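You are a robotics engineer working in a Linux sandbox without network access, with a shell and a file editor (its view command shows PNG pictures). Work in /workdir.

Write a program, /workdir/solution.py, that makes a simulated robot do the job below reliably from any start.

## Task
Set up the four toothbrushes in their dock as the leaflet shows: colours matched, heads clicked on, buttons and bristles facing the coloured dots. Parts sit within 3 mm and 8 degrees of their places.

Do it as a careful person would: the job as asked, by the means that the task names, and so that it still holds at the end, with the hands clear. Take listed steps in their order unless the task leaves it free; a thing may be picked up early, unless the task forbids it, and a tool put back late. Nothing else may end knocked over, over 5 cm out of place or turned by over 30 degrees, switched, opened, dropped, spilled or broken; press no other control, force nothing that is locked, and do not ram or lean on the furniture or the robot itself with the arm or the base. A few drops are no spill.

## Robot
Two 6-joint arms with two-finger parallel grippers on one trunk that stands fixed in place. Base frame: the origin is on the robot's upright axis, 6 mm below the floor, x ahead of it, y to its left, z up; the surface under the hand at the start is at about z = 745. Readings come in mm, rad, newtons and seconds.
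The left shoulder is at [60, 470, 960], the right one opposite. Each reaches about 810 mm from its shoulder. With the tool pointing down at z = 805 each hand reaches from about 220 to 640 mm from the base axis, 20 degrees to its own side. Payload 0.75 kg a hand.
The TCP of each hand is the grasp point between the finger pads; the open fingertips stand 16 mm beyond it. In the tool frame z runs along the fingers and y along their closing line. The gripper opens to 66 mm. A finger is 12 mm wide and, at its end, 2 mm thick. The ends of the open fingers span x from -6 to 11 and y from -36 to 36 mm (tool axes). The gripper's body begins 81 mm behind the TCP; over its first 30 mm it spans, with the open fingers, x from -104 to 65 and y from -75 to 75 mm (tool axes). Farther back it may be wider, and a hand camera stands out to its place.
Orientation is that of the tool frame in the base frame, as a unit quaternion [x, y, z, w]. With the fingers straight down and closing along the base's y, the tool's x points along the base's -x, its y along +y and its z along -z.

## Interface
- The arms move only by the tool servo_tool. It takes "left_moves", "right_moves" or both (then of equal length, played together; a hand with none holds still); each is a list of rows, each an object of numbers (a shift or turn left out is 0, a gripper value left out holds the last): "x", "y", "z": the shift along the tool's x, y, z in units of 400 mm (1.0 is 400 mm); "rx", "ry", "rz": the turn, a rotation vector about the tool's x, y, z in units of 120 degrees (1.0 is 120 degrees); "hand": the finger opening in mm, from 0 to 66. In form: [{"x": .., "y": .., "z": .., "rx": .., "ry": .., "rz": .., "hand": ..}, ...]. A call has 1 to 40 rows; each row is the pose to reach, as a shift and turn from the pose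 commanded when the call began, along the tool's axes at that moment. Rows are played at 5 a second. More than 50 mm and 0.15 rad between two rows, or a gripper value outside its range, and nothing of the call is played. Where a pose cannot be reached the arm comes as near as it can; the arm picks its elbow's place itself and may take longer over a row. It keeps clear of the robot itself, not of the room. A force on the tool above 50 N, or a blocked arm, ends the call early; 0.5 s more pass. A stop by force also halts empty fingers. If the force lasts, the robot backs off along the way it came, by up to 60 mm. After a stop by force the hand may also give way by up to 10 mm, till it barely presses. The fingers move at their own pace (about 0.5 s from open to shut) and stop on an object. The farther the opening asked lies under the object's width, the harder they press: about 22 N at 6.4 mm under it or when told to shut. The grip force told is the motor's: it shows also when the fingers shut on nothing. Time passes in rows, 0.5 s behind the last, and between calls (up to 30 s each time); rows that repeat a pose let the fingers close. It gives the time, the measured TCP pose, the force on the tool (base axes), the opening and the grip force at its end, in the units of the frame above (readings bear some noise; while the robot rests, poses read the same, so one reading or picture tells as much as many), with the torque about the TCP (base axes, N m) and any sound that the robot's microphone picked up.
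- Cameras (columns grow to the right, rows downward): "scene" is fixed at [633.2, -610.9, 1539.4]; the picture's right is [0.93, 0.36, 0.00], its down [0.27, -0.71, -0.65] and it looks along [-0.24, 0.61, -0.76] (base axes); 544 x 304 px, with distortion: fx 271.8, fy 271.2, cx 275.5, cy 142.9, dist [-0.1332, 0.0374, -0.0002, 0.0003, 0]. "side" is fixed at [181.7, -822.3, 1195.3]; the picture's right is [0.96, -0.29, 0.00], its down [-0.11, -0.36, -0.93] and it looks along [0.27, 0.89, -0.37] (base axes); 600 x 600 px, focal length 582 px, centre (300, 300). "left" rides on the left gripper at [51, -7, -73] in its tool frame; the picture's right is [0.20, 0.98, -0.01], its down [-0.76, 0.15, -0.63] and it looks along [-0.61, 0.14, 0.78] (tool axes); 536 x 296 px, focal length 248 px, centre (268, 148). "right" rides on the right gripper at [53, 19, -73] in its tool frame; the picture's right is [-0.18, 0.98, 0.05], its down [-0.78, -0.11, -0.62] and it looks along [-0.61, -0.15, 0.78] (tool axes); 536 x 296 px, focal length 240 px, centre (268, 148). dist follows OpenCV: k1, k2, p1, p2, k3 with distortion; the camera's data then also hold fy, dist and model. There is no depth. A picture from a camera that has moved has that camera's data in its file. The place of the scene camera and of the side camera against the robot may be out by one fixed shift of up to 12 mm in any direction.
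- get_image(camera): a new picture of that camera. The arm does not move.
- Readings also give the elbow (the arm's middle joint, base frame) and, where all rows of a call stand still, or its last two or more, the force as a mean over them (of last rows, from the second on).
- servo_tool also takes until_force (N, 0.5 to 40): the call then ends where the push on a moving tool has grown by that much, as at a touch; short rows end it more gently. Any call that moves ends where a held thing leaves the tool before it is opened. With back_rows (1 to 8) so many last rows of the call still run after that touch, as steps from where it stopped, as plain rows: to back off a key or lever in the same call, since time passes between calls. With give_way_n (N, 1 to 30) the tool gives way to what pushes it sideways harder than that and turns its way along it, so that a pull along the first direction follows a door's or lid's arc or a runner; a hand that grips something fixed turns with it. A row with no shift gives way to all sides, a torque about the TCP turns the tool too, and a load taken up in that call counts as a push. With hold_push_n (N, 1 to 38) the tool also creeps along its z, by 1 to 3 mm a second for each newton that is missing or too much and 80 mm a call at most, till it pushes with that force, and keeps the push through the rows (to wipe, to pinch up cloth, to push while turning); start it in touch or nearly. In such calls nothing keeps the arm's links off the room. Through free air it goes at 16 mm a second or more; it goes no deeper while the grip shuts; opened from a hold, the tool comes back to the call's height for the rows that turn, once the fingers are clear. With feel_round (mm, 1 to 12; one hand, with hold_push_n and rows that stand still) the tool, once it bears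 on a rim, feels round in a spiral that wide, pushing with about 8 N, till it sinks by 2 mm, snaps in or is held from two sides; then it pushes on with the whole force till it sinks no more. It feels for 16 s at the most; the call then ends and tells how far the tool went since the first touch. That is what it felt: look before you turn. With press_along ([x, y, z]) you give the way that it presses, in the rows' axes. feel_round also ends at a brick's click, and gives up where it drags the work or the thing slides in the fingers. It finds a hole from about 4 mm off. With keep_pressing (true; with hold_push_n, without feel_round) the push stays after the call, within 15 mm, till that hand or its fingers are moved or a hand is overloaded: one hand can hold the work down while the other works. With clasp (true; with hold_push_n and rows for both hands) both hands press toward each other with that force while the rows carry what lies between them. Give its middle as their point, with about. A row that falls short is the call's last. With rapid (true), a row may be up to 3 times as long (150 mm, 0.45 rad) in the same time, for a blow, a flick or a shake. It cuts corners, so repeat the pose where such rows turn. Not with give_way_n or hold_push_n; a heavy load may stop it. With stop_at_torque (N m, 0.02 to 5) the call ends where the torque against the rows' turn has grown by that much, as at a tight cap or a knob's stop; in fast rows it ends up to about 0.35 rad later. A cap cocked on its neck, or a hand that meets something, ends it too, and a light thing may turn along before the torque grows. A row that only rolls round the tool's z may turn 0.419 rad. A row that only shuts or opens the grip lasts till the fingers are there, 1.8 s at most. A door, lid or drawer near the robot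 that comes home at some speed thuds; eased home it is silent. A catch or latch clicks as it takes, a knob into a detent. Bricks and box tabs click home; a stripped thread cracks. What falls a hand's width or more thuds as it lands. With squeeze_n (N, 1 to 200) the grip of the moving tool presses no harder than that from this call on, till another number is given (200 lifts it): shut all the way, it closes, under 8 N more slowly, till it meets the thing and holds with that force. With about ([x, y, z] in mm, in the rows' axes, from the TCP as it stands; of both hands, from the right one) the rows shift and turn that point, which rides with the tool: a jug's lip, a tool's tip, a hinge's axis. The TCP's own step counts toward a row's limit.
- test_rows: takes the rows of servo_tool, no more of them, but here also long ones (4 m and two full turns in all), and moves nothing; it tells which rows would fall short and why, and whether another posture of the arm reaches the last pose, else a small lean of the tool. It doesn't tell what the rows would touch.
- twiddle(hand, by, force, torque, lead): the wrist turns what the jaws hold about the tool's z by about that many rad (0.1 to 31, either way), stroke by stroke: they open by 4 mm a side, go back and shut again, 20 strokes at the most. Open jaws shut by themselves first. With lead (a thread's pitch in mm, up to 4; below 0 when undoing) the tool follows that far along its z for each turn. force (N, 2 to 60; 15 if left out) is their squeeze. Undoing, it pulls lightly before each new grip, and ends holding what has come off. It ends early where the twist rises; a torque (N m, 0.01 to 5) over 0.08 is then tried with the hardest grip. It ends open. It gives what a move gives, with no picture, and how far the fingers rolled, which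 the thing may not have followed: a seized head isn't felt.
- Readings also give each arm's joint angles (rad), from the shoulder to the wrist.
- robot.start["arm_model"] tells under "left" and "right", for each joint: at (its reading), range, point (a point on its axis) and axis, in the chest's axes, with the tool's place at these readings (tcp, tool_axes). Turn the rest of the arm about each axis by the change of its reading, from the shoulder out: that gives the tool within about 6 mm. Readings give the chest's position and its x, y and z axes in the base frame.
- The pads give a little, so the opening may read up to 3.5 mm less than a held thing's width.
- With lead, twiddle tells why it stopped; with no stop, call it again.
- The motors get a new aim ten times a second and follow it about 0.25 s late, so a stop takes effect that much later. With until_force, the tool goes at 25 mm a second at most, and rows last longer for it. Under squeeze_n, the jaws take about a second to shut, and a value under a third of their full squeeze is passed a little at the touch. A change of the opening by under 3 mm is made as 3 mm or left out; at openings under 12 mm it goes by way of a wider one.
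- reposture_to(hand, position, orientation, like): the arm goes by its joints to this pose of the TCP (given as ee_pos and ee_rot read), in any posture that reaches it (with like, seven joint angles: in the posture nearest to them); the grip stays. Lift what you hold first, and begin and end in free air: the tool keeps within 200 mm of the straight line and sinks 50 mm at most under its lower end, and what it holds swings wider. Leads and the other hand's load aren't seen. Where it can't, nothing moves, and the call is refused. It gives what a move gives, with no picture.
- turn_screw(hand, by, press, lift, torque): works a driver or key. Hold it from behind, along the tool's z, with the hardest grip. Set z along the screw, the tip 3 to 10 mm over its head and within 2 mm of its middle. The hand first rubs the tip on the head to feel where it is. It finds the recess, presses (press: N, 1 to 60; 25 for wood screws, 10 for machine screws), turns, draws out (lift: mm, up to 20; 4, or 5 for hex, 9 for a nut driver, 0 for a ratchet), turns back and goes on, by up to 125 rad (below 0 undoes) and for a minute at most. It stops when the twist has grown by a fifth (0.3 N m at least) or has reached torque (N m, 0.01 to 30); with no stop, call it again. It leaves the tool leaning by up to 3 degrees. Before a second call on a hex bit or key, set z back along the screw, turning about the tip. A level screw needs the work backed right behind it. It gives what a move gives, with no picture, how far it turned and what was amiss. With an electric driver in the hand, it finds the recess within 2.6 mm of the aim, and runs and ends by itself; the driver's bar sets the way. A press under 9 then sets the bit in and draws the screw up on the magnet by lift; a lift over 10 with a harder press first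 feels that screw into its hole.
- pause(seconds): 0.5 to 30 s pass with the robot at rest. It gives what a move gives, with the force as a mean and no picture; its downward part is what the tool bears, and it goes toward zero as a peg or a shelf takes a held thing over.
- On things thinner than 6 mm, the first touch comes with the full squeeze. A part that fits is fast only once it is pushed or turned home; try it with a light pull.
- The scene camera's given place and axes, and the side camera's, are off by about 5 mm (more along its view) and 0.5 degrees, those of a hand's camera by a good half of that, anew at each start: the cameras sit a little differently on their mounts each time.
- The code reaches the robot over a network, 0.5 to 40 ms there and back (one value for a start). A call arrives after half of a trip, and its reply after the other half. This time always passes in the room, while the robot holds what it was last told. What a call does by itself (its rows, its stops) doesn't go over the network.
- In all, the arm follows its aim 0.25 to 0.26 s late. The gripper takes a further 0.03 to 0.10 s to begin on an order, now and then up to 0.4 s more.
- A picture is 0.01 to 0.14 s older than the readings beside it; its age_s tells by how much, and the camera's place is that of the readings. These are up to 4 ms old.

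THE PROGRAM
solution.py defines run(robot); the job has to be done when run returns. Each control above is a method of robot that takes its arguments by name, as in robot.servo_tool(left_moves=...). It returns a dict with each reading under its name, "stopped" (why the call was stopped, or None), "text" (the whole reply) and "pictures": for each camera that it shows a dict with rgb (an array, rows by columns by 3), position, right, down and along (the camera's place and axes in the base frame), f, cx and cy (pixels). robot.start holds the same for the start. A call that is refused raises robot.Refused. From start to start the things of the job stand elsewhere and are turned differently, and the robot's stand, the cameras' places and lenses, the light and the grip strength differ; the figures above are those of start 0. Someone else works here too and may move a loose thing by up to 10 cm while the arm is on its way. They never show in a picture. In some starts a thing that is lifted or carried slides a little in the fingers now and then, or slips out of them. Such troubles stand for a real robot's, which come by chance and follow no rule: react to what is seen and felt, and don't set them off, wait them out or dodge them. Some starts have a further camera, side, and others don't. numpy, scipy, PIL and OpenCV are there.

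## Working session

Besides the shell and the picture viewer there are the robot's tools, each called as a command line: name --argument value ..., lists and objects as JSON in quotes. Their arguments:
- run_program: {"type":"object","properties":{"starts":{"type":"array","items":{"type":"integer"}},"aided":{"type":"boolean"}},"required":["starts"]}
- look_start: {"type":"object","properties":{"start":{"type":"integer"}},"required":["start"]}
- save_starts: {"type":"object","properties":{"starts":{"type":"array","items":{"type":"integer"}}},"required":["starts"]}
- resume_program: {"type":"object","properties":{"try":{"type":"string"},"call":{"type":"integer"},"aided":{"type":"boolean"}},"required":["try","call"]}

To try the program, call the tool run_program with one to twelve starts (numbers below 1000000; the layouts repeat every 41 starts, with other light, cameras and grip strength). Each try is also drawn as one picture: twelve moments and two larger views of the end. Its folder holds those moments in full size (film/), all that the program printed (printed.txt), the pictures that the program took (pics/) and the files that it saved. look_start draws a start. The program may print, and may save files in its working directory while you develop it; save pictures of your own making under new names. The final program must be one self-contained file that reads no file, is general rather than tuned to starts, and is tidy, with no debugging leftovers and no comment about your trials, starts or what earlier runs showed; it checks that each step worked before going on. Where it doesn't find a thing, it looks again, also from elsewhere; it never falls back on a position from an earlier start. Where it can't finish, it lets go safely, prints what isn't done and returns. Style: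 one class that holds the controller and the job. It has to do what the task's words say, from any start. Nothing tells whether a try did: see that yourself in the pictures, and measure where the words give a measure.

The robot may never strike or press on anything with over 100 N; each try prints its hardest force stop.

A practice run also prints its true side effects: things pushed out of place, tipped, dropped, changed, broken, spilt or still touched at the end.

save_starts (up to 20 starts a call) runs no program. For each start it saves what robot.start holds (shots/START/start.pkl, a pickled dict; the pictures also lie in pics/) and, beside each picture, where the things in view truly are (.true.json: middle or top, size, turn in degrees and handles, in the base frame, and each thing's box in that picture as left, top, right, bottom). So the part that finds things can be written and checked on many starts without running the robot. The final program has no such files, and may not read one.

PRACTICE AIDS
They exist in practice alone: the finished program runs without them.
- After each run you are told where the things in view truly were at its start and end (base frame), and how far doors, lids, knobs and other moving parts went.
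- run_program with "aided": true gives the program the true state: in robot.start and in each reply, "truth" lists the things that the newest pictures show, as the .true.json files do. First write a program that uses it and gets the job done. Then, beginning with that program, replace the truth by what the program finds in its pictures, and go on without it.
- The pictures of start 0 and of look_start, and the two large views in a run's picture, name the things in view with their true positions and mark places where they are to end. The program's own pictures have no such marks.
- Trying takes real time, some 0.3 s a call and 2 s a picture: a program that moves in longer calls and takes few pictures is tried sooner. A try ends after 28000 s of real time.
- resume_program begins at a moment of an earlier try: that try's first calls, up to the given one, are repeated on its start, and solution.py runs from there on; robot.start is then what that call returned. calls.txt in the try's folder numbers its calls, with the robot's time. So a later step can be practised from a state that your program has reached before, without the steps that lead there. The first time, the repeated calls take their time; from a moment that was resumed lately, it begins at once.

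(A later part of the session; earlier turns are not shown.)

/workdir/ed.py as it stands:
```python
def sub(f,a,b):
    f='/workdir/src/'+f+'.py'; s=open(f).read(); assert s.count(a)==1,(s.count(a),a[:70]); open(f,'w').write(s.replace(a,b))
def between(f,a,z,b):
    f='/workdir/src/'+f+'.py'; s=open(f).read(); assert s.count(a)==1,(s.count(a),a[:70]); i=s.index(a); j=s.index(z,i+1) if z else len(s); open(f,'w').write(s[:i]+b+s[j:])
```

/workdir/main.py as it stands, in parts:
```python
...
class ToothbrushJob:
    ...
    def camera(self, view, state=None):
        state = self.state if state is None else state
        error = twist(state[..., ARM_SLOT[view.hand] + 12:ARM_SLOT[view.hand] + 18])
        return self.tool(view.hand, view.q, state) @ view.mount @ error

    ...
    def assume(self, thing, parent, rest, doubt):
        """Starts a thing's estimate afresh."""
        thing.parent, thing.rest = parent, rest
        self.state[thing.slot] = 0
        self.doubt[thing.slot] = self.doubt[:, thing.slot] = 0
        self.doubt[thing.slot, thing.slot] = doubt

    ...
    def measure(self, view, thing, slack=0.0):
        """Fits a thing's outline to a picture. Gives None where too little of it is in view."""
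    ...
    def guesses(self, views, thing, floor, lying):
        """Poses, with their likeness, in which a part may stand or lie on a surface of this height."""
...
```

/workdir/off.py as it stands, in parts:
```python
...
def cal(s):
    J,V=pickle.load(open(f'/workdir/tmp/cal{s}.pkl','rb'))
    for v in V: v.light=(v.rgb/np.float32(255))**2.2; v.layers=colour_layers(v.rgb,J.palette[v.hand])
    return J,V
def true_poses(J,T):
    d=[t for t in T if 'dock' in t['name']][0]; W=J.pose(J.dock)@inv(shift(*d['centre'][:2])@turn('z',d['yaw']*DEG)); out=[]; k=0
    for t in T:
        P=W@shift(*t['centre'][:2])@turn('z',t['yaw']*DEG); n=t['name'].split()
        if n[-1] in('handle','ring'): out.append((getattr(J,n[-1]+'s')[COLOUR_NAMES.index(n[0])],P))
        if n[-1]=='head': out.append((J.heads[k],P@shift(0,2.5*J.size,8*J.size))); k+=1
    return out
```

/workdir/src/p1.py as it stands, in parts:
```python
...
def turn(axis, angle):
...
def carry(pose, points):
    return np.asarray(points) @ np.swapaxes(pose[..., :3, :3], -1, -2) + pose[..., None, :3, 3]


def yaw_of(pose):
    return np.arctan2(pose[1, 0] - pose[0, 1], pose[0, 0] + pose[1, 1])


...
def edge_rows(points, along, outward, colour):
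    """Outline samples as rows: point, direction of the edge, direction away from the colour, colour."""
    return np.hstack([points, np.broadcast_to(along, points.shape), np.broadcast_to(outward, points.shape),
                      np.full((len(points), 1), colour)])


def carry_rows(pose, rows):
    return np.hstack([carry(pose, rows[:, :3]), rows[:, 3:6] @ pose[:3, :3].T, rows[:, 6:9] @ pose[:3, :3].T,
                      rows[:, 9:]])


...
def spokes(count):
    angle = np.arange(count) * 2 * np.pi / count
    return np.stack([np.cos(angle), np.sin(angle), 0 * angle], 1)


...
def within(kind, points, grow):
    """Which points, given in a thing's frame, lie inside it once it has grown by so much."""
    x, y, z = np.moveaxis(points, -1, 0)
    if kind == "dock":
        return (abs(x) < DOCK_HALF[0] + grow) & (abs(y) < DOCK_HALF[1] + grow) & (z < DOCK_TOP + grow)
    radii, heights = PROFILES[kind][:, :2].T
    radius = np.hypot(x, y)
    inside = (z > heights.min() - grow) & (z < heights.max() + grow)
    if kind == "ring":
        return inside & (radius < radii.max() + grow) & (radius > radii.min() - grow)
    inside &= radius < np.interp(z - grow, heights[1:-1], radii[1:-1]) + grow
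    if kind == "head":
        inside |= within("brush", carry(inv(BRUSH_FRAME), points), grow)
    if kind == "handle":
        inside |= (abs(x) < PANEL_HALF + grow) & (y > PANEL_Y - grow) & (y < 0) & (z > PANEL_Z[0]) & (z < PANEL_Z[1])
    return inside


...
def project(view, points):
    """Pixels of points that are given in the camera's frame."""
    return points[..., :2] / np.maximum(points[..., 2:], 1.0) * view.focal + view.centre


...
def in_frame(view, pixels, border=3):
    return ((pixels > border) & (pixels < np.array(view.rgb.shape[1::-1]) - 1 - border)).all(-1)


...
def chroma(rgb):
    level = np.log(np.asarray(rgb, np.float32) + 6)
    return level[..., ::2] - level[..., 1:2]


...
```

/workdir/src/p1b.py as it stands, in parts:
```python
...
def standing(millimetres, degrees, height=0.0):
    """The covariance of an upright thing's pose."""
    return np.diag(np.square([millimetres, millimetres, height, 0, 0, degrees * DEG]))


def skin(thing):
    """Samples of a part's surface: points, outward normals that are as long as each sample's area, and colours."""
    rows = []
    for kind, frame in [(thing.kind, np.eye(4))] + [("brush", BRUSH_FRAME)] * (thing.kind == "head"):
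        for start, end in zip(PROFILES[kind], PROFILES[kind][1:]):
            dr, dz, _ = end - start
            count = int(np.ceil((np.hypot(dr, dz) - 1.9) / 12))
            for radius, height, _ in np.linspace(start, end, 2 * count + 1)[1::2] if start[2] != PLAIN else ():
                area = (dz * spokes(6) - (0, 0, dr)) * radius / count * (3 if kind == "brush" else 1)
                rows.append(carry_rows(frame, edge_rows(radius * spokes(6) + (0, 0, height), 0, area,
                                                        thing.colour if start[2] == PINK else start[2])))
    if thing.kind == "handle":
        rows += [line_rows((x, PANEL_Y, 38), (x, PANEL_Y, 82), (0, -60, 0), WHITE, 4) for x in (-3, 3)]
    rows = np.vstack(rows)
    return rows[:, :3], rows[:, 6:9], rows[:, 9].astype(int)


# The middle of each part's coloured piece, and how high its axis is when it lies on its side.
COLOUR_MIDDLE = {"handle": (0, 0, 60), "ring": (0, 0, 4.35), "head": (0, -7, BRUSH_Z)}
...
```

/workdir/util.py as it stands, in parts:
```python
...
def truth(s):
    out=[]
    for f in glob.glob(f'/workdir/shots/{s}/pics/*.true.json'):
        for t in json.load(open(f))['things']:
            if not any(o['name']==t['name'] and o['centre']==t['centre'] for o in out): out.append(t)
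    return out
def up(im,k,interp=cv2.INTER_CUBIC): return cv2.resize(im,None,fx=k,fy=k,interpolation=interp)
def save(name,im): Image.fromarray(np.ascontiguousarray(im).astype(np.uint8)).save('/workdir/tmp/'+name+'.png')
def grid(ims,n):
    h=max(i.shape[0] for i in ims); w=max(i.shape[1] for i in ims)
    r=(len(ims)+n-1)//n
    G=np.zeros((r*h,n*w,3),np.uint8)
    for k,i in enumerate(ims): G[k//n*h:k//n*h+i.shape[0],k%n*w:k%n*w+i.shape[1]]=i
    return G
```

```bash
cd /workdir && cat src/p2b.py && cat src/p3.py && cat build.sh ed.py off.py c5.py util.py
```

```text
    def colour_map(self, views, height, colour, step=3.0):
        """A grid of places at one height, and how well the pictures agree that each has this colour."""
        places = np.stack(np.meshgrid(np.arange(120, 960, step), np.arange(-720, 720, step), [height]), -1)[:, :, 0]
        total, count = np.zeros(places.shape[:2]), np.full(places.shape[:2], 0.7)
        for view in views:
            camera = self.camera(view)
            grid = np.moveaxis(np.mgrid[:view.rgb.shape[0]:4, :view.rgb.shape[1]:4][::-1], 0, -1)
            far = carry(camera, 200 * pixel_rays(view, grid.reshape(-1, 2)))
            free = ~self.hidden_by_hand(view.hand, view.q, view.opening, camera[:3, 3], far, 1.5).reshape(grid.shape[:2])
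            points = cv2.transform(places, inv(camera)[:3])
            pixels = project(view, points)
            seen = in_frame(view, pixels) & (points[..., 2] < 700)
            trust = lookup(free, pixels[seen] / 4) * np.minimum(400 / points[seen][:, 2], 1.2) ** 2
            total[seen] += trust * lookup(view.layers, pixels[seen], colour) / 255
            count[seen] += trust
        return places, total / count

    def likeness(self, views, thing, poses):
        """How well the colours in the pictures agree with a part at each of these poses."""
        points, areas, colours = skin(thing)
        total, count = np.zeros(len(poses)), np.full(len(poses), 1e-6)
        for view in views:
            camera = self.camera(view)
            middle = carry(poses[0], [self.size * np.array(COLOUR_MIDDLE[thing.kind])])
            if self.hidden_by_hand(view.hand, view.q, view.opening, camera[:3, 3], middle, 4)[0]:
                continue
            relative = inv(camera) @ poses
            spots = carry(relative, self.size * points)
            pixels = project(view, spots)
            facing = -(areas @ np.swapaxes(relative[:, :3, :3], 1, 2) * spots).sum(2) / (spots ** 2).sum(2)
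            trust = np.maximum(facing, 0) * in_frame(view, pixels)
            total += (trust * lookup(view.layers, pixels, colours)).sum(1) / 255
            count += trust.sum(1)
        return total / count

    def guesses(self, views, thing, floor, lying):
        """Poses, with their likeness, in which a part may stand or lie on a surface of this height."""
        middle = self.size * np.array(COLOUR_MIDDLE[thing.kind])
        height = floor + (self.size * LYING_HEIGHT[thing.kind] if lying else middle[2])
        levels = (floor + 25, floor + 110 * self.size) if thing.kind == "handle" and not lying else (height + 2,)
        maps = [self.colour_map(views, level, thing.colour) for level in levels]
        places, votes = maps[0][0], np.min([votes for _, votes in maps], axis=0)
        width = 2.6 if thing.kind == "handle" else 1.6
        votes = cv2.GaussianBlur(votes, (0, 0), width) - cv2.GaussianBlur(votes, (0, 0), 3.5 * width)
        peaks = (votes == cv2.dilate(votes, np.ones((7, 7)))) & (votes > 0.08)
        places = places[peaks][np.argsort(-votes[peaks])]
        for other in self.known():
            places = places[~within(other.kind, carry(inv(self.pose(other)), places) / self.size, 3)]
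        random = np.random.default_rng(0)
        for x, y, _ in places[:4]:
            tries = np.array(list(product([x], [y], np.arange(0, 360, 15) * DEG, np.arange(8 if lying else 1) * 45 * DEG,
                                          (-40, -20, 0, 20, 40) if lying and thing.kind == "handle" else [0])))
            for spread in (1, 0.6, 0.3, 0.15):
                x, y, yaw, roll, along = tries.T
                poses = turn("z", yaw) @ turn("y", lying * np.pi / 2) @ turn("z", roll) @ shift(z=along) @ shift(*-middle)
                poses = shift(x, y) @ poses
                poses[:, 2, 3] = height if lying else floor
                scores = self.likeness(views, thing, poses)
                steps = random.normal(size=(150, 5)) * spread * (2.5, 2.5, (6 if lying else 14) * DEG, 0.4 * lying, 6 * lying)
                tries = tries[scores.argmax()] + np.vstack([np.zeros(5), steps])
            yield scores.max(), poses[scores.argmax()]

    def locate(self, views, thing, postures):
        """Looks for a part in several pictures, in postures given as (height of the surface, lying)."""
        thing.rest = None
        guesses = [guess for floor, lying in postures for guess in self.guesses(views, thing, floor * self.size, lying)]
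        for likeness, pose in sorted(guesses, key=lambda guess: -guess[0])[:4]:
            if likeness < 0.3:
                break
            before = self.state.copy(), self.doubt.copy()
            middle = np.array([0, 0, HEIGHT[thing.kind] / 2])
            for _ in range(2):
                self.state, self.doubt = before[0].copy(), before[1].copy()
                self.assume(thing, None, pose, standing(1.5, 10 * (thing.kind != "ring"), 0.5 * (pose[2, 3] > 1))
                            if lean_of(pose) < 0.1 else spread_about(middle, 2, np.array([4, 4, 15]) * DEG))
                sights = [sight for sight in (self.measure(view, thing) for view in views) if sight]
                good = [sight for sight in sights if sight.good]
                for sight in good:
                    self.absorb(sight)
                pose = self.pose(thing)
            self.note("locate", thing.name, round(likeness, 2), len(good), len(sights), pose[:3, 3])  # DEV
            if len(good) >= max(2, 0.45 * len(sights)):
                return True
            (self.state, self.doubt), thing.rest = before, None
        return False

    def find_leaflet(self, views):
        """The pose of the middle of the leaflet's lower edge: where the table ends at a long white band."""
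        places, white = self.colour_map(views, 0, WHITE, 6.0)
        votes = white - self.colour_map(views, 0, WOOD, 6.0)[1]
        votes[within("dock", carry(inv(self.pose(self.dock)), places) / self.size, 25)] = -0.5
        best = []
        for yaw in np.arange(-135, -44, 3) * DEG:
            x, y, _ = np.moveaxis(carry(turn("z", -yaw), places[:91, :91] - places[45, 45]), -1, 0)
            kernel = np.where((abs(x) < 200) & (y > 0), 1.0, -1.0) * ((abs(x) < 250) & (abs(y) < 36))
            scores = cv2.filter2D(votes, -1, kernel / abs(kernel).sum()) * (places[..., 0] > 450)
            best.append((scores.max(), shift(*places.reshape(-1, 3)[scores.argmax()]) @ turn("z", yaw)))
        return max(best, key=lambda found: found[0])[1]

    def note(self, *words):  # DEV
        pass  # DEV

    def init_motion(self):
        pass
cd /workdir; cat src/p1.py src/p1b.py src/p2*.py src/p[3-9]*.py > main.py
def sub(f,a,b):
    f='/workdir/src/'+f+'.py'; s=open(f).read(); assert s.count(a)==1,(s.count(a),a[:70]); open(f,'w').write(s.replace(a,b))
def between(f,a,z,b):
    f='/workdir/src/'+f+'.py'; s=open(f).read(); assert s.count(a)==1,(s.count(a),a[:70]); i=s.index(a); j=s.index(z,i+1) if z else len(s); open(f,'w').write(s[:i]+b+s[j:])
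import os; os.environ['OPENBLAS_NUM_THREADS']='1'; os.system('sh /workdir/build.sh')
from util import *; from main import *; import time, sys
np.set_printoptions(suppress=True,linewidth=200,precision=2)
STARTS=(1,2,3,5,7,9,12,17,21,26,30,38)
def oldlog(run):
    L=pickle.load(open(f'/workdir/runs/{run}/log.pkl','rb')); R=SimpleNamespace(start=L[0][2]); J=ToothbrushJob(R); V=[]
    for l in L:
        if l[0]=='servo': J.reading=l[2]
        if l[0]=='pic' and l[1] in SIDE: R.get_image=lambda camera:l[2]; V.append(J.snap(l[1]))
    J.robot=None
    return J,V
def overlay(v,s,k=3,pad=14,size=None):
    lo=np.maximum(s.pixels.min(0)-pad,0).astype(int); hi=(s.pixels.max(0)+pad).astype(int)
    if size: k=size/max(hi-lo)
    im=up(v.rgb[lo[1]:hi[1],lo[0]:hi[0]],k).copy()
    for p,g,f in zip(s.pixels,s.gaps,s.found): cv2.circle(im,tuple(int(a) for a in (p-lo+.5)*k),1,(0,255,0) if f and abs(g)<.6 else (255,0,0),-1)
    return im[::-1,::-1]
def cal(s):
    J,V=pickle.load(open(f'/workdir/tmp/cal{s}.pkl','rb'))
    for v in V: v.light=(v.rgb/np.float32(255))**2.2; v.layers=colour_layers(v.rgb,J.palette[v.hand])
    return J,V
def true_poses(J,T):
    d=[t for t in T if 'dock' in t['name']][0]; W=J.pose(J.dock)@inv(shift(*d['centre'][:2])@turn('z',d['yaw']*DEG)); out=[]; k=0
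    for t in T:
        P=W@shift(*t['centre'][:2])@turn('z',t['yaw']*DEG); n=t['name'].split()
        if n[-1] in('handle','ring'): out.append((getattr(J,n[-1]+'s')[COLOUR_NAMES.index(n[0])],P))
        if n[-1]=='head': out.append((J.heads[k],P@shift(0,2.5*J.size,8*J.size))); k+=1
    return out
from off import *
for s in STARTS:
    J,V=cal(s); t0=time.time(); N=[]; J.note=lambda *a:N.append(a)
    ok=[J.locate(V,t,[(HOLDER_TOP*(t.kind=='head'),False)]) for t in J.handles+J.heads+J.rings]
    T=true_poses(J,truth(s)); o=''
    for t in J.known()[1:]:
        P=J.pose(t); Q=min((Q for u,Q in T if u.name==t.name),key=lambda Q:norm(Q[:3,3]-P[:3,3])); o+=f" {norm(Q[:3,3]-P[:3,3]):.0f}"+(f"/{yaw_of(inv(Q)@P)/DEG:.0f}" if t.kind!='ring' else '')
    L=J.find_leaflet(V); l=[t for t in truth(s) if t['name']=='leaflet']
    if l: l=l[0]; E=inv(shift(*l['centre'][:2])@turn('z',l['yaw']*DEG)@shift(y=-l['size'][1]/2))@L; o+=f" L{E[:2,3].round()} {yaw_of(E)/DEG:.0f} {l['size']}"
    print(s,all(ok),len(N),round(time.time()-t0),min(n[2] for n in N),round(min(n[3]/n[4] for n in N),2),o)
import pickle, json, glob, numpy as np, cv2
from PIL import Image
def load(s): return pickle.load(open(f'/workdir/shots/{s}/start.pkl','rb'))
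def truth(s):
    out=[]
    for f in glob.glob(f'/workdir/shots/{s}/pics/*.true.json'):
        for t in json.load(open(f))['things']:
            if not any(o['name']==t['name'] and o['centre']==t['centre'] for o in out): out.append(t)
    return out
def up(im,k,interp=cv2.INTER_CUBIC): return cv2.resize(im,None,fx=k,fy=k,interpolation=interp)
def save(name,im): Image.fromarray(np.ascontiguousarray(im).astype(np.uint8)).save('/workdir/tmp/'+name+'.png')
def grid(ims,n):
    h=max(i.shape[0] for i in ims); w=max(i.shape[1] for i in ims)
    r=(len(ims)+n-1)//n
    G=np.zeros((r*h,n*w,3),np.uint8)
    for k,i in enumerate(ims): G[k//n*h:k//n*h+i.shape[0],k%n*w:k%n*w+i.shape[1]]=i
    return G
```

View /workdir/start0/pics/000_scene.png

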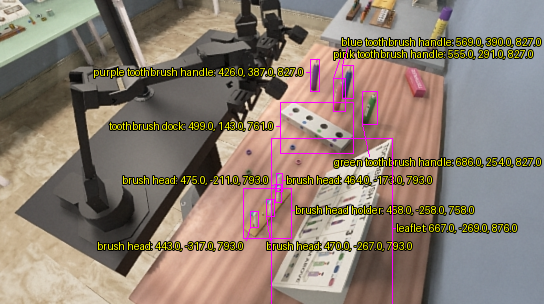

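```bash
cd /workdir && time python3 c5.py; cat > d1.py <<'E'
from off import *
J,V=cal(int(sys.argv[1]))
save('sv',grid([v.rgb[::-1,::-1] for v in V],4))
E
python3 d1.py 17; python3 -c "
from util import *
for t in truth(17): print(t['name'],t['centre'],t.get('size'),t.get('yaw'))"
```

```text
1 True 12 14 0.62 0.73  1/-1 1/-1 0/-0 1/-0 0 1 1 1 1/0 1/-0 1/0 1/-1
2 True 13 13 0.72 0.33  0/0 1/-47 1/-3 1/-113 2 1 1 1 1/-1 1/0 1/3 1/2 L[-11.   7.] -1 [416.0, 191.0, 262.0]
3 True 15 13 0.69 0.0  3/1 3/1 2/-1 1/-1 1096 3 3 2 1/2 2/1 1/-0 2/1
5 True 16 14 0.41 0.0  2/1 1/0 1/-0 2/-1 1 1 1 719 2/-0 2/1 3/1 2/0
7 True 12 12 0.7 0.8  1/-3 1/1 1/-1 1/-0 1 1 426 940 2/-0 1/-0 2/-1 1/-1
9 True 15 12 0.67 0.0  1/-1 1/0 0/-0 1/0 1 0 0 0 1/-1 1/-1 2/-2 1/0 L[-15.   3.] 0 [414.0, 190.0, 261.0]
12 True 13 13 0.48 0.0  1/1 1/1 1/-155 1/-94 1018 2 2 1 2/-1 3/1 2/-0 2/0 L[21. -1.] 1 [428.0, 196.0, 270.0]
17 True 12 13 0.59 0.5  514/-160 3/1 2/138 3/0 432 1 502 0 227/-73 1/-2 1/0 1/1
21 True 15 14 0.56 0.14  0/-171 1/1 1/156 1/-1 1 0 1 1 1/-0 1/-3 1/0 1/0
26 True 15 13 0.66 0.0  1/-1 2/0 1/0 1/-141 3 2 1 3 2/-0 3/1 2/-1 2/1 L[-23.   8.] -2 [438.0, 201.0, 277.0]
30 True 12 11 0.66 0.75  2/-0 2/1 2/-94 3/2 902 2 1 2 2/0 3/-0 3/0 3/0 L[-8.  5.] 1 [401.0, 184.0, 253.0]
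38 True 14 12 0.52 0.0  1/1 1/0 1/121 1/-28 2 1 1 1 1/-2 1/-3 1/-2 2/-2
toothbrush dock [503.0, -6.0, 758.0] [259.0, 75.0, 28.0] -44.0
pink toothbrush handle [602.0, 191.0, 817.0] [25.0, 25.0, 145.0] -40.0
pink marker ring [311.0, -131.0, 748.0] [17.0, 17.0, 8.0] 151.0
blue toothbrush handle [474.0, 467.0, 817.0] [25.0, 25.0, 145.0] -130.0
blue marker ring [385.0, -198.0, 748.0] [17.0, 17.0, 8.0] 17.0
green toothbrush handle [361.0, 324.0, 817.0] [25.0, 25.0, 145.0] -57.0
green marker ring [438.0, -168.0, 748.0] [17.0, 17.0, 8.0] -130.0
purple toothbrush handle [452.0, 398.0, 817.0] [25.0, 25.0, 145.0] -94.0
purple marker ring [320.0, -71.0, 748.0] [17.0, 17.0, 8.0] 46.0
brush head [533.0, -177.0, 787.0] [14.0, 18.0, 70.0] -96.0
brush head [552.0, -225.0, 787.0] [14.0, 18.0, 70.0] -78.0
brush head [582.0, -265.0, 787.0] [14.0, 18.0, 70.0] -71.0
brush head [591.0, -313.0, 787.0] [14.0, 18.0, 70.0] -50.0
brush head holder [563.0, -260.0, 756.0] [187.0, 47.0, 23.0] -66.0
real	2m40.627s
user	2m39.401s
sys	0m0.725s
```

View /workdir/tmp/sv.png

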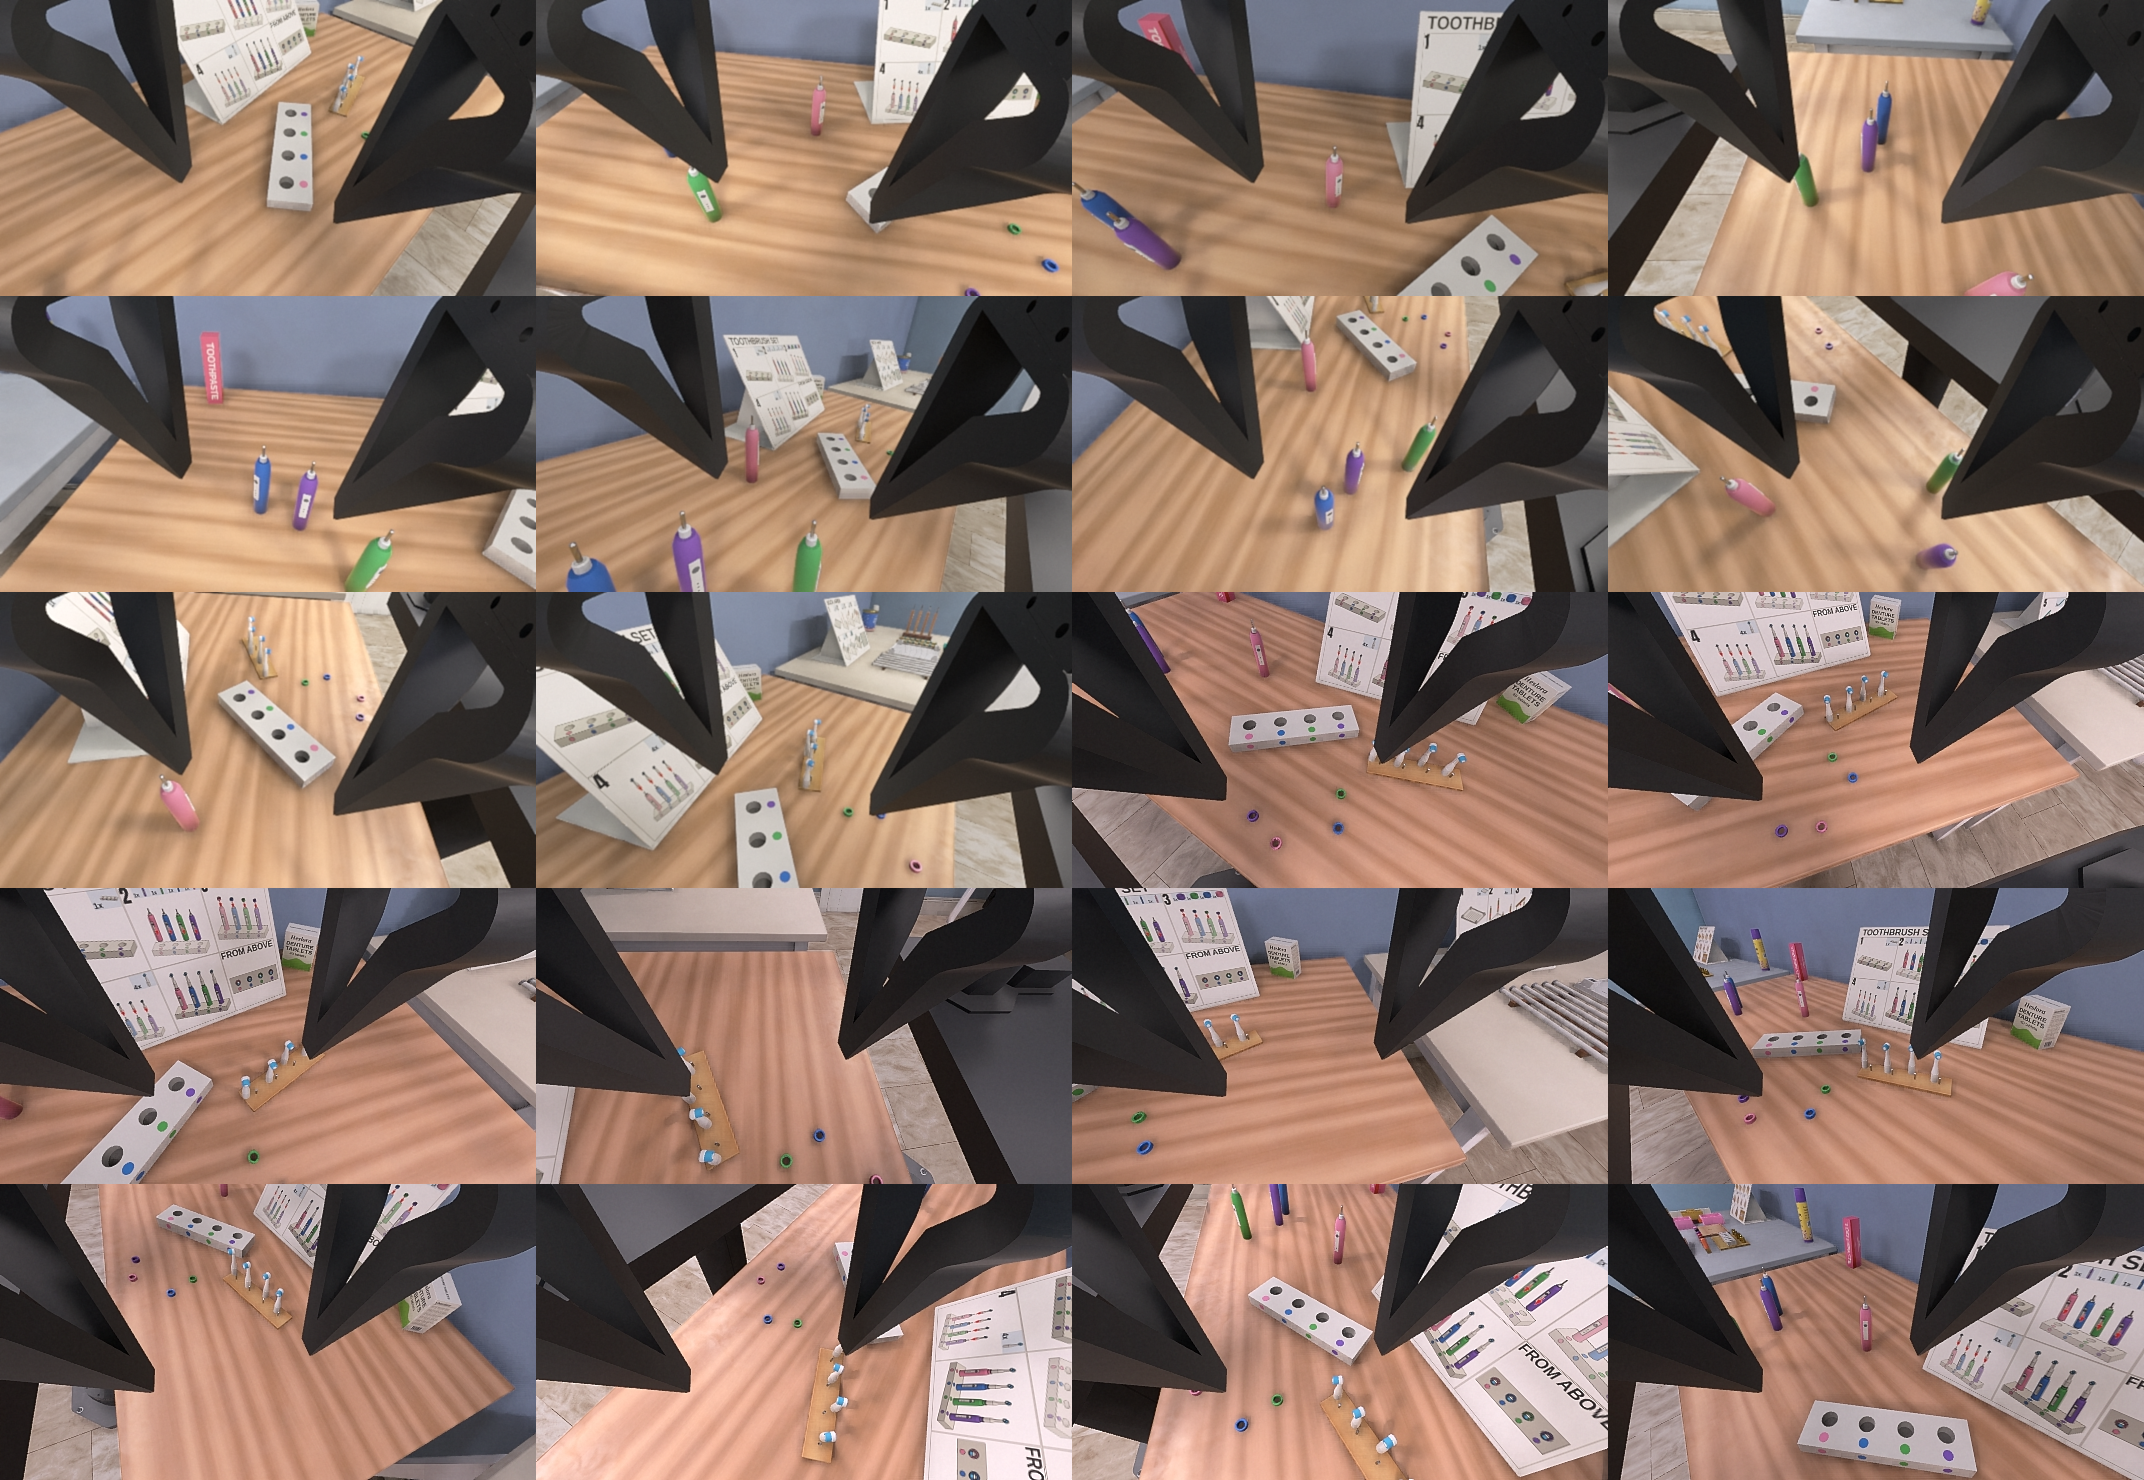

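```bash
cd /workdir && python3 - <<'E'
from ed import *
between('p1b','def skin(thing):','# The middle of each','''def skin(thing):
    """Samples of a part's surface: points, outward normals that are as long as each sample's area, and colours."""
    rows, out = [], spokes(12 if thing.kind == "handle" else 6) @ turn("z", 15 * DEG)[:3, :3]
    for kind, frame in [(thing.kind, np.eye(4))] + [("brush", BRUSH_FRAME)] * (thing.kind == "head"):
        for start, end in zip(PROFILES[kind], PROFILES[kind][1:]):
            dr, dz, _ = end - start
            count = int(np.ceil((np.hypot(dr, dz) - 1.9) / 16))
            for radius, height, _ in np.linspace(start, end, 2 * count + 1)[1::2] if start[2] != PLAIN else ():
                area = (dz * out - (0, 0, dr)) * radius / count * (3 if kind == "brush" else 1)
                rows.append(carry_rows(frame, edge_rows(radius * out + (0, 0, height), 0, area,
                                                        thing.colour if start[2] == PINK else start[2])))
    rows = np.vstack(rows)
    if thing.kind == "handle":
        rows[within("panel", rows[:, :3], 0), 9] = WHITE
    return rows[:, :3], rows[:, 6:9], rows[:, 9].astype(int)


''')
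sub('p1','''        return (abs(x) < DOCK_HALF[0] + grow) & (abs(y) < DOCK_HALF[1] + grow) & (z < DOCK_TOP + grow)
''','''        return (abs(x) < DOCK_HALF[0] + grow) & (abs(y) < DOCK_HALF[1] + grow) & (z < DOCK_TOP + grow)
    if kind == "panel":
        return (abs(x) < PANEL_HALF + grow) & (y > PANEL_Y - grow) & (y < 0) & (z > PANEL_Z[0]) & (z < PANEL_Z[1])
''')
sub('p1','''        inside |= (abs(x) < PANEL_HALF + grow) & (y > PANEL_Y - grow) & (y < 0) & (z > PANEL_Z[0]) & (z < PANEL_Z[1])''','''        inside |= within("panel", points, grow)''')
E
cat > d2.py <<'E'
from off import *
for s in map(int,sys.argv[1:]):
    J,V=cal(s); T=true_poses(J,truth(s)); print('start',s)
    for t in J.handles+J.heads[:1]+J.rings:
        o=t.name[:12].ljust(13)
        for lk,P in J.guesses(V,t,HOLDER_TOP*(t.kind=='head')*J.size,False):
            Q=min((Q for u,Q in T if u.name==t.name),key=lambda Q:norm(Q[:3,3]-P[:3,3])); d=norm(Q[:3,3]-P[:3,3])
            J.assume(t,None,P,standing(1.5,10,.3)); S=[x for x in (J.measure(v,t) for v in V) if x]; t.rest=None
            o+=f" | {'T%4.0f'%(yaw_of(inv(Q)@P)/DEG) if d<8 else 'f'+str(P[:2,3].round().astype(int))} l{lk:.2f} {sum(x.good for x in S)}/{len(S)} f{np.median([x.fit for x in S] or [0]):.2f} c{np.median([x.contrast for x in S] or [0]):.2f}"
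        print(o)
E
(python3 d2.py 17 12 > tmp/o1 & python3 d2.py 7 30 > tmp/o2; wait; cat tmp/o1 tmp/o2)
```

```text
start 17
pink handle   | T  -3 l0.88 13/13 f0.87 c0.78 | f[821 628] l0.78 4/5 f0.59 c0.51 | f[833 657] l0.85 5/5 f0.60 c0.45
blue handle   | T-162 l0.56 9/9 f0.86 c0.33 | f[939 388] l0.39 0/10 f0.18 c0.03 | f[ 921 -643] l0.36 0/5 f0.30 c0.00
green handle  | T   2 l0.85 7/7 f0.87 c0.52
purple handl  | T  12 l0.75 10/10 f0.87 c0.54
head          | f[ 752 -102] l0.89 3/11 f0.46 c0.20 | f[479 477] l0.46 0/8 f0.42 c0.00 | T  -4 l0.82 10/13 f0.83 c0.34 | T  -4 l0.83 11/13 f0.86 c0.36
pink ring     | f[605 192] l0.98 10/12 f0.65 c0.47 | T -38 l0.73 10/10 f0.66 c0.60 | f[323 -69] l0.39 4/9 f0.84 c0.11 | f[826 652] l0.82 3/5 f0.61 c0.40
blue ring     | T   2 l0.67 11/11 f0.79 c0.57 | f[ 836 -105] l0.25 3/8 f0.47 c0.00 | f[582 475] l0.27 0/10 f0.42 c0.00 | f[967 376] l0.39 0/8 f0.56 c0.04
green ring    | T -58 l0.77 15/15 f0.71 c0.58 | f[363 327] l0.91 2/6 f0.47 c0.14 | f[ 879 -419] l0.86 7/9 f0.58 c0.51 | f[ 906 -382] l0.63 5/9 f0.56 c0.41
purple ring   | f[454 402] l0.73 4/9 f0.60 c0.18 | T-131 l0.60 7/8 f0.82 c0.50 | f[463 472] l0.54 4/8 f0.56 c0.18 | f[ 838 -168] l0.16 1/8 f0.45 c-0.00
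start 12
pink handle   | T   2 l0.89 12/12 f0.89 c0.79 | f[726 320] l0.15 1/10 f0.47 c0.00
blue handle   | T   2 l0.71 12/14 f0.88 c0.44 | f[ 894 -508] l0.34 0/10 f0.32 c-0.00 | f[ 893 -483] l0.34 0/10 f0.33 c0.00
green handle  | T  -0 l0.84 11/11 f0.85 c0.51
purple handl  | T  -7 l0.51 6/9 f0.84 c0.26
head          | T   3 l0.85 11/11 f0.81 c0.38 | f[457 195] l0.55 1/14 f0.48 c0.08 | T  -2 l0.84 14/14 f0.88 c0.55 | T -10 l0.87 11/11 f0.86 c0.47
pink ring     | T -73 l0.88 9/10 f0.64 c0.58 | f[598 282] l0.94 9/11 f0.60 c0.40 | f[880 492] l0.93 7/8 f0.61 c0.36 | f[876 562] l0.95 4/4 f0.66 c0.35
blue ring     | T-168 l0.65 12/13 f0.89 c0.45 | f[475 211] l0.45 3/14 f0.56 c0.06 | f[ 903 -644] l0.16 0/7 f0.55 c-0.00 | f[ 798 -165] l0.21 2/10 f0.46 c0.02
green ring    | T -72 l0.76 10/10 f0.80 c0.64 | f[408 304] l0.79 6/10 f0.55 c0.20 | f[ 855 -570] l0.33 4/9 f0.54 c0.00 | f[ 788 -566] l0.20 0/9 f0.44 c0.00
purple ring   | T  41 l0.76 12/12 f0.83 c0.65 | f[408 417] l0.32 0/7 f0.47 c0.00 | f[ 560 -405] l0.14 1/9 f0.64 c0.08 | f[367 370] l0.21 1/7 f0.32 c0.00
start 7
pink handle   | T -15 l0.83 4/4 f0.84 c0.88
blue handle   | T   5 l0.82 9/9 f0.91 c0.58 | f[968 484] l0.61 0/8 f0.26 c0.01 | f[926  67] l0.52 0/8 f0.34 c0.07 | f[ 851 -489] l0.41 0/10 f0.44 c0.00
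green handle  | T  -2 l0.76 12/12 f0.88 c0.57
purple handl  | T   0 l0.82 11/11 f0.90 c0.65
head          | T   6 l0.92 12/12 f0.83 c0.45 | T   3 l0.91 14/14 f0.83 c0.50 | f[509 412] l0.49 1/9 f0.44 c0.02 | T  -4 l0.91 12/13 f0.81 c0.41
pink ring     | T 144 l0.94 13/13 f0.69 c0.64 | f[316 375] l0.94 3/3 f0.62 c0.33 | f[926 604] l0.45 3/4 f0.63 c0.33 | f[875 615] l0.72 3/5 f0.58 c0.33
blue ring     | f[506 402] l0.79 4/9 f0.60 c0.11 | T 118 l0.73 9/9 f0.90 c0.84 | f[965 217] l0.64 0/4 f0.59 c0.06 | f[ 867 -589] l0.21 0/6 f0.66 c-0.00
green ring    | f[ 724 -522] l0.65 7/9 f0.68 c0.42 | f[ 702 -570] l0.87 5/6 f0.54 c0.55 | f[506 238] l0.70 8/12 f0.63 c0.26 | T -83 l0.78 6/6 f0.68 c0.59
purple ring   | f[645 225] l0.89 9/11 f0.69 c0.41 | T -88 l0.67 8/8 f0.72 c0.49 | f[843 539] l0.78 4/5 f0.70 c0.18 | f[856 536] l0.78 5/7 f0.59 c0.19
start 30
pink handle   | T   3 l0.82 12/12 f0.85 c0.69 | f[765 529] l0.37 0/8 f0.43 c0.03 | f[520 432] l0.34 5/9 f0.90 c0.20
blue handle   | T  -9 l0.69 9/9 f0.90 c0.38 | f[930 126] l0.35 0/9 f0.25 c0.00 | f[937  90] l0.35 0/10 f0.30 c0.00 | f[904 492] l0.37 0/8 f0.21 c0.01
green handle  | T   6 l0.79 7/7 f0.88 c0.58
purple handl  | T   3 l0.70 8/9 f0.90 c0.72
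head          | f[369 252] l0.68 0/8 f0.46 c0.02 | T   8 l0.89 9/9 f0.87 c0.41 | T   4 l0.90 10/11 f0.83 c0.52 | T   1 l0.91 12/12 f0.83 c0.58
pink ring     | T-111 l0.84 11/11 f0.65 c0.60 | f[508 244] l0.89 8/12 f0.57 c0.37 | f[821 511] l0.85 5/9 f0.52 c0.35 | f[791 666] l0.89 2/4 f0.58 c0.15
blue ring     | T 171 l0.74 11/11 f0.85 c0.68 | f[379 250] l0.43 4/8 f0.53 c0.16 | f[916 613] l0.17 0/5 f0.68 c-0.05 | f[922 -66] l0.16 1/8 f0.56 c-0.00
green ring    | T -71 l0.90 15/15 f0.70 c0.65 | f[274 260] l0.70 3/6 f0.62 c0.22 | f[ 861 -572] l0.58 4/6 f0.65 c0.38 | f[ 927 -575] l0.40 2/6 f0.58 c0.00
purple ring   | T -57 l0.80 13/13 f0.82 c0.60 | f[517 429] l0.63 3/9 f0.49 c0.22 | f[836 534] l0.58 4/8 f0.71 c0.30 | f[823 598] l0.44 3/5 f0.65 c0.38
```

```bash
cd /workdir && cat > d3.py <<'E'
from off import *
ims=[]
for s,name in ((17,'blue handle'),(12,'purple handle'),(30,'purple handle')):
    J,V=cal(s); T=true_poses(J,truth(s)); t,P=[x for x in T if x[0].name==name][0]; a=[];b=[]
    print({h:(J.palette[h]-J.palette[h][WHITE]).round(2).tolist() for h in SIDE})
    for v in V:
        p=project(v,carry(inv(J.camera(v))@P,[(0,0,70)]))[0].astype(int)
        if in_frame(v,p,40) and len(a)<8:
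            sl=np.s_[p[1]-40:p[1]+40,p[0]-40:p[0]+40]; a.append(up(v.rgb[sl],2.4)[::-1,::-1]); 
            C=np.array([(255,100,150),(0,80,255),(0,200,0),(140,0,200),(255,255,255),(150,100,50)])/255
            b.append(up((v.layers[sl][...,:6]@C).clip(0,255).astype(np.uint8),2.4,cv2.INTER_NEAREST)[::-1,::-1])
            print(v.hand,v.rgb[p[1],p[0]],chroma(v.rgb[p[1],p[0]])-J.palette[v.hand][WHITE],end=';')
    print()
    z=[a[0]*0]*(8-len(a)); ims+=a+z+b+z
save('a',grid(ims,8))
E
python3 d3.py
```

```text
{'left': [[0.3700000047683716, 0.17000000178813934], [-0.36000001430511475, 0.41999998688697815], [-0.44999998807907104, -0.3799999952316284], [0.18000000715255737, 0.4399999976158142], [0.0, 0.0], [0.20000000298023224, -0.2199999988079071]], 'right': [[0.4099999964237213, 0.23999999463558197], [-0.5099999904632568, 0.4399999976158142], [-0.5699999928474426, -0.5199999809265137], [0.25999999046325684, 0.6299999952316284], [0.0, 0.0], [0.25, -0.1899999976158142]]}
left [52 49 46] [ 0.03 -0.04];left [40 51 83] [-0.24  0.46];left [49 61 98] [-0.22  0.45];left [ 78 112 183] [-0.37  0.49];left [ 77 100 165] [-0.27  0.49];right [ 88  55 116] [0.38 0.67];right [59 51 85] [0.07 0.45];right [34 47 82] [-0.34  0.49];
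{'left': [[0.3499999940395355, 0.11999999731779099], [-0.3799999952316284, 0.44999998807907104], [-0.47999998927116394, -0.38999998569488525], [0.27000001072883606, 0.49000000953674316], [0.0, 0.0], [0.23999999463558197, -0.25999999046325684]], 'right': [[0.33000001311302185, 0.11999999731779099], [-0.3700000047683716, 0.4399999976158142], [-0.4699999988079071, -0.3799999952316284], [0.25, 0.44999998807907104], [0.0, 0.0], [0.25999999046325684, -0.28999999165534973]]}
left [59 54 50] [ 0.05 -0.05];left [129  87 139] [0.34 0.46];left [101  67 104] [0.35 0.42];left [152 116 162] [0.23 0.33];left [125  84 128] [0.35 0.41];left [98 67 95] [0.33 0.34];right [24 24 21] [-0.03 -0.02];right [138 170 117] [-0.23 -0.27];
{'left': [[0.3700000047683716, 0.11999999731779099], [-0.3100000023841858, 0.4399999976158142], [-0.3499999940395355, -0.3100000023841858], [0.15000000596046448, 0.2800000011920929], [0.0, 0.0], [0.12999999523162842, -0.3499999940395355]], 'right': [[0.3799999952316284, 0.15000000596046448], [-0.3499999940395355, 0.46000000834465027], [-0.4300000071525574, -0.3400000035762787], [0.25, 0.5400000214576721], [0.0, 0.0], [0.14000000059604645, -0.3400000035762787]]}
left [113  76 116] [0.37 0.54];left [110  74 111] [0.36 0.52];left [110  74 110] [0.36 0.52];left [199 182 183] [0.08 0.15];left [208 205 186] [0.01 0.05];left [110  79 116] [0.3 0.5];right [53 51 45] [ 0.05 -0.01];right [102  71 117] [0.35 0.57];
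```

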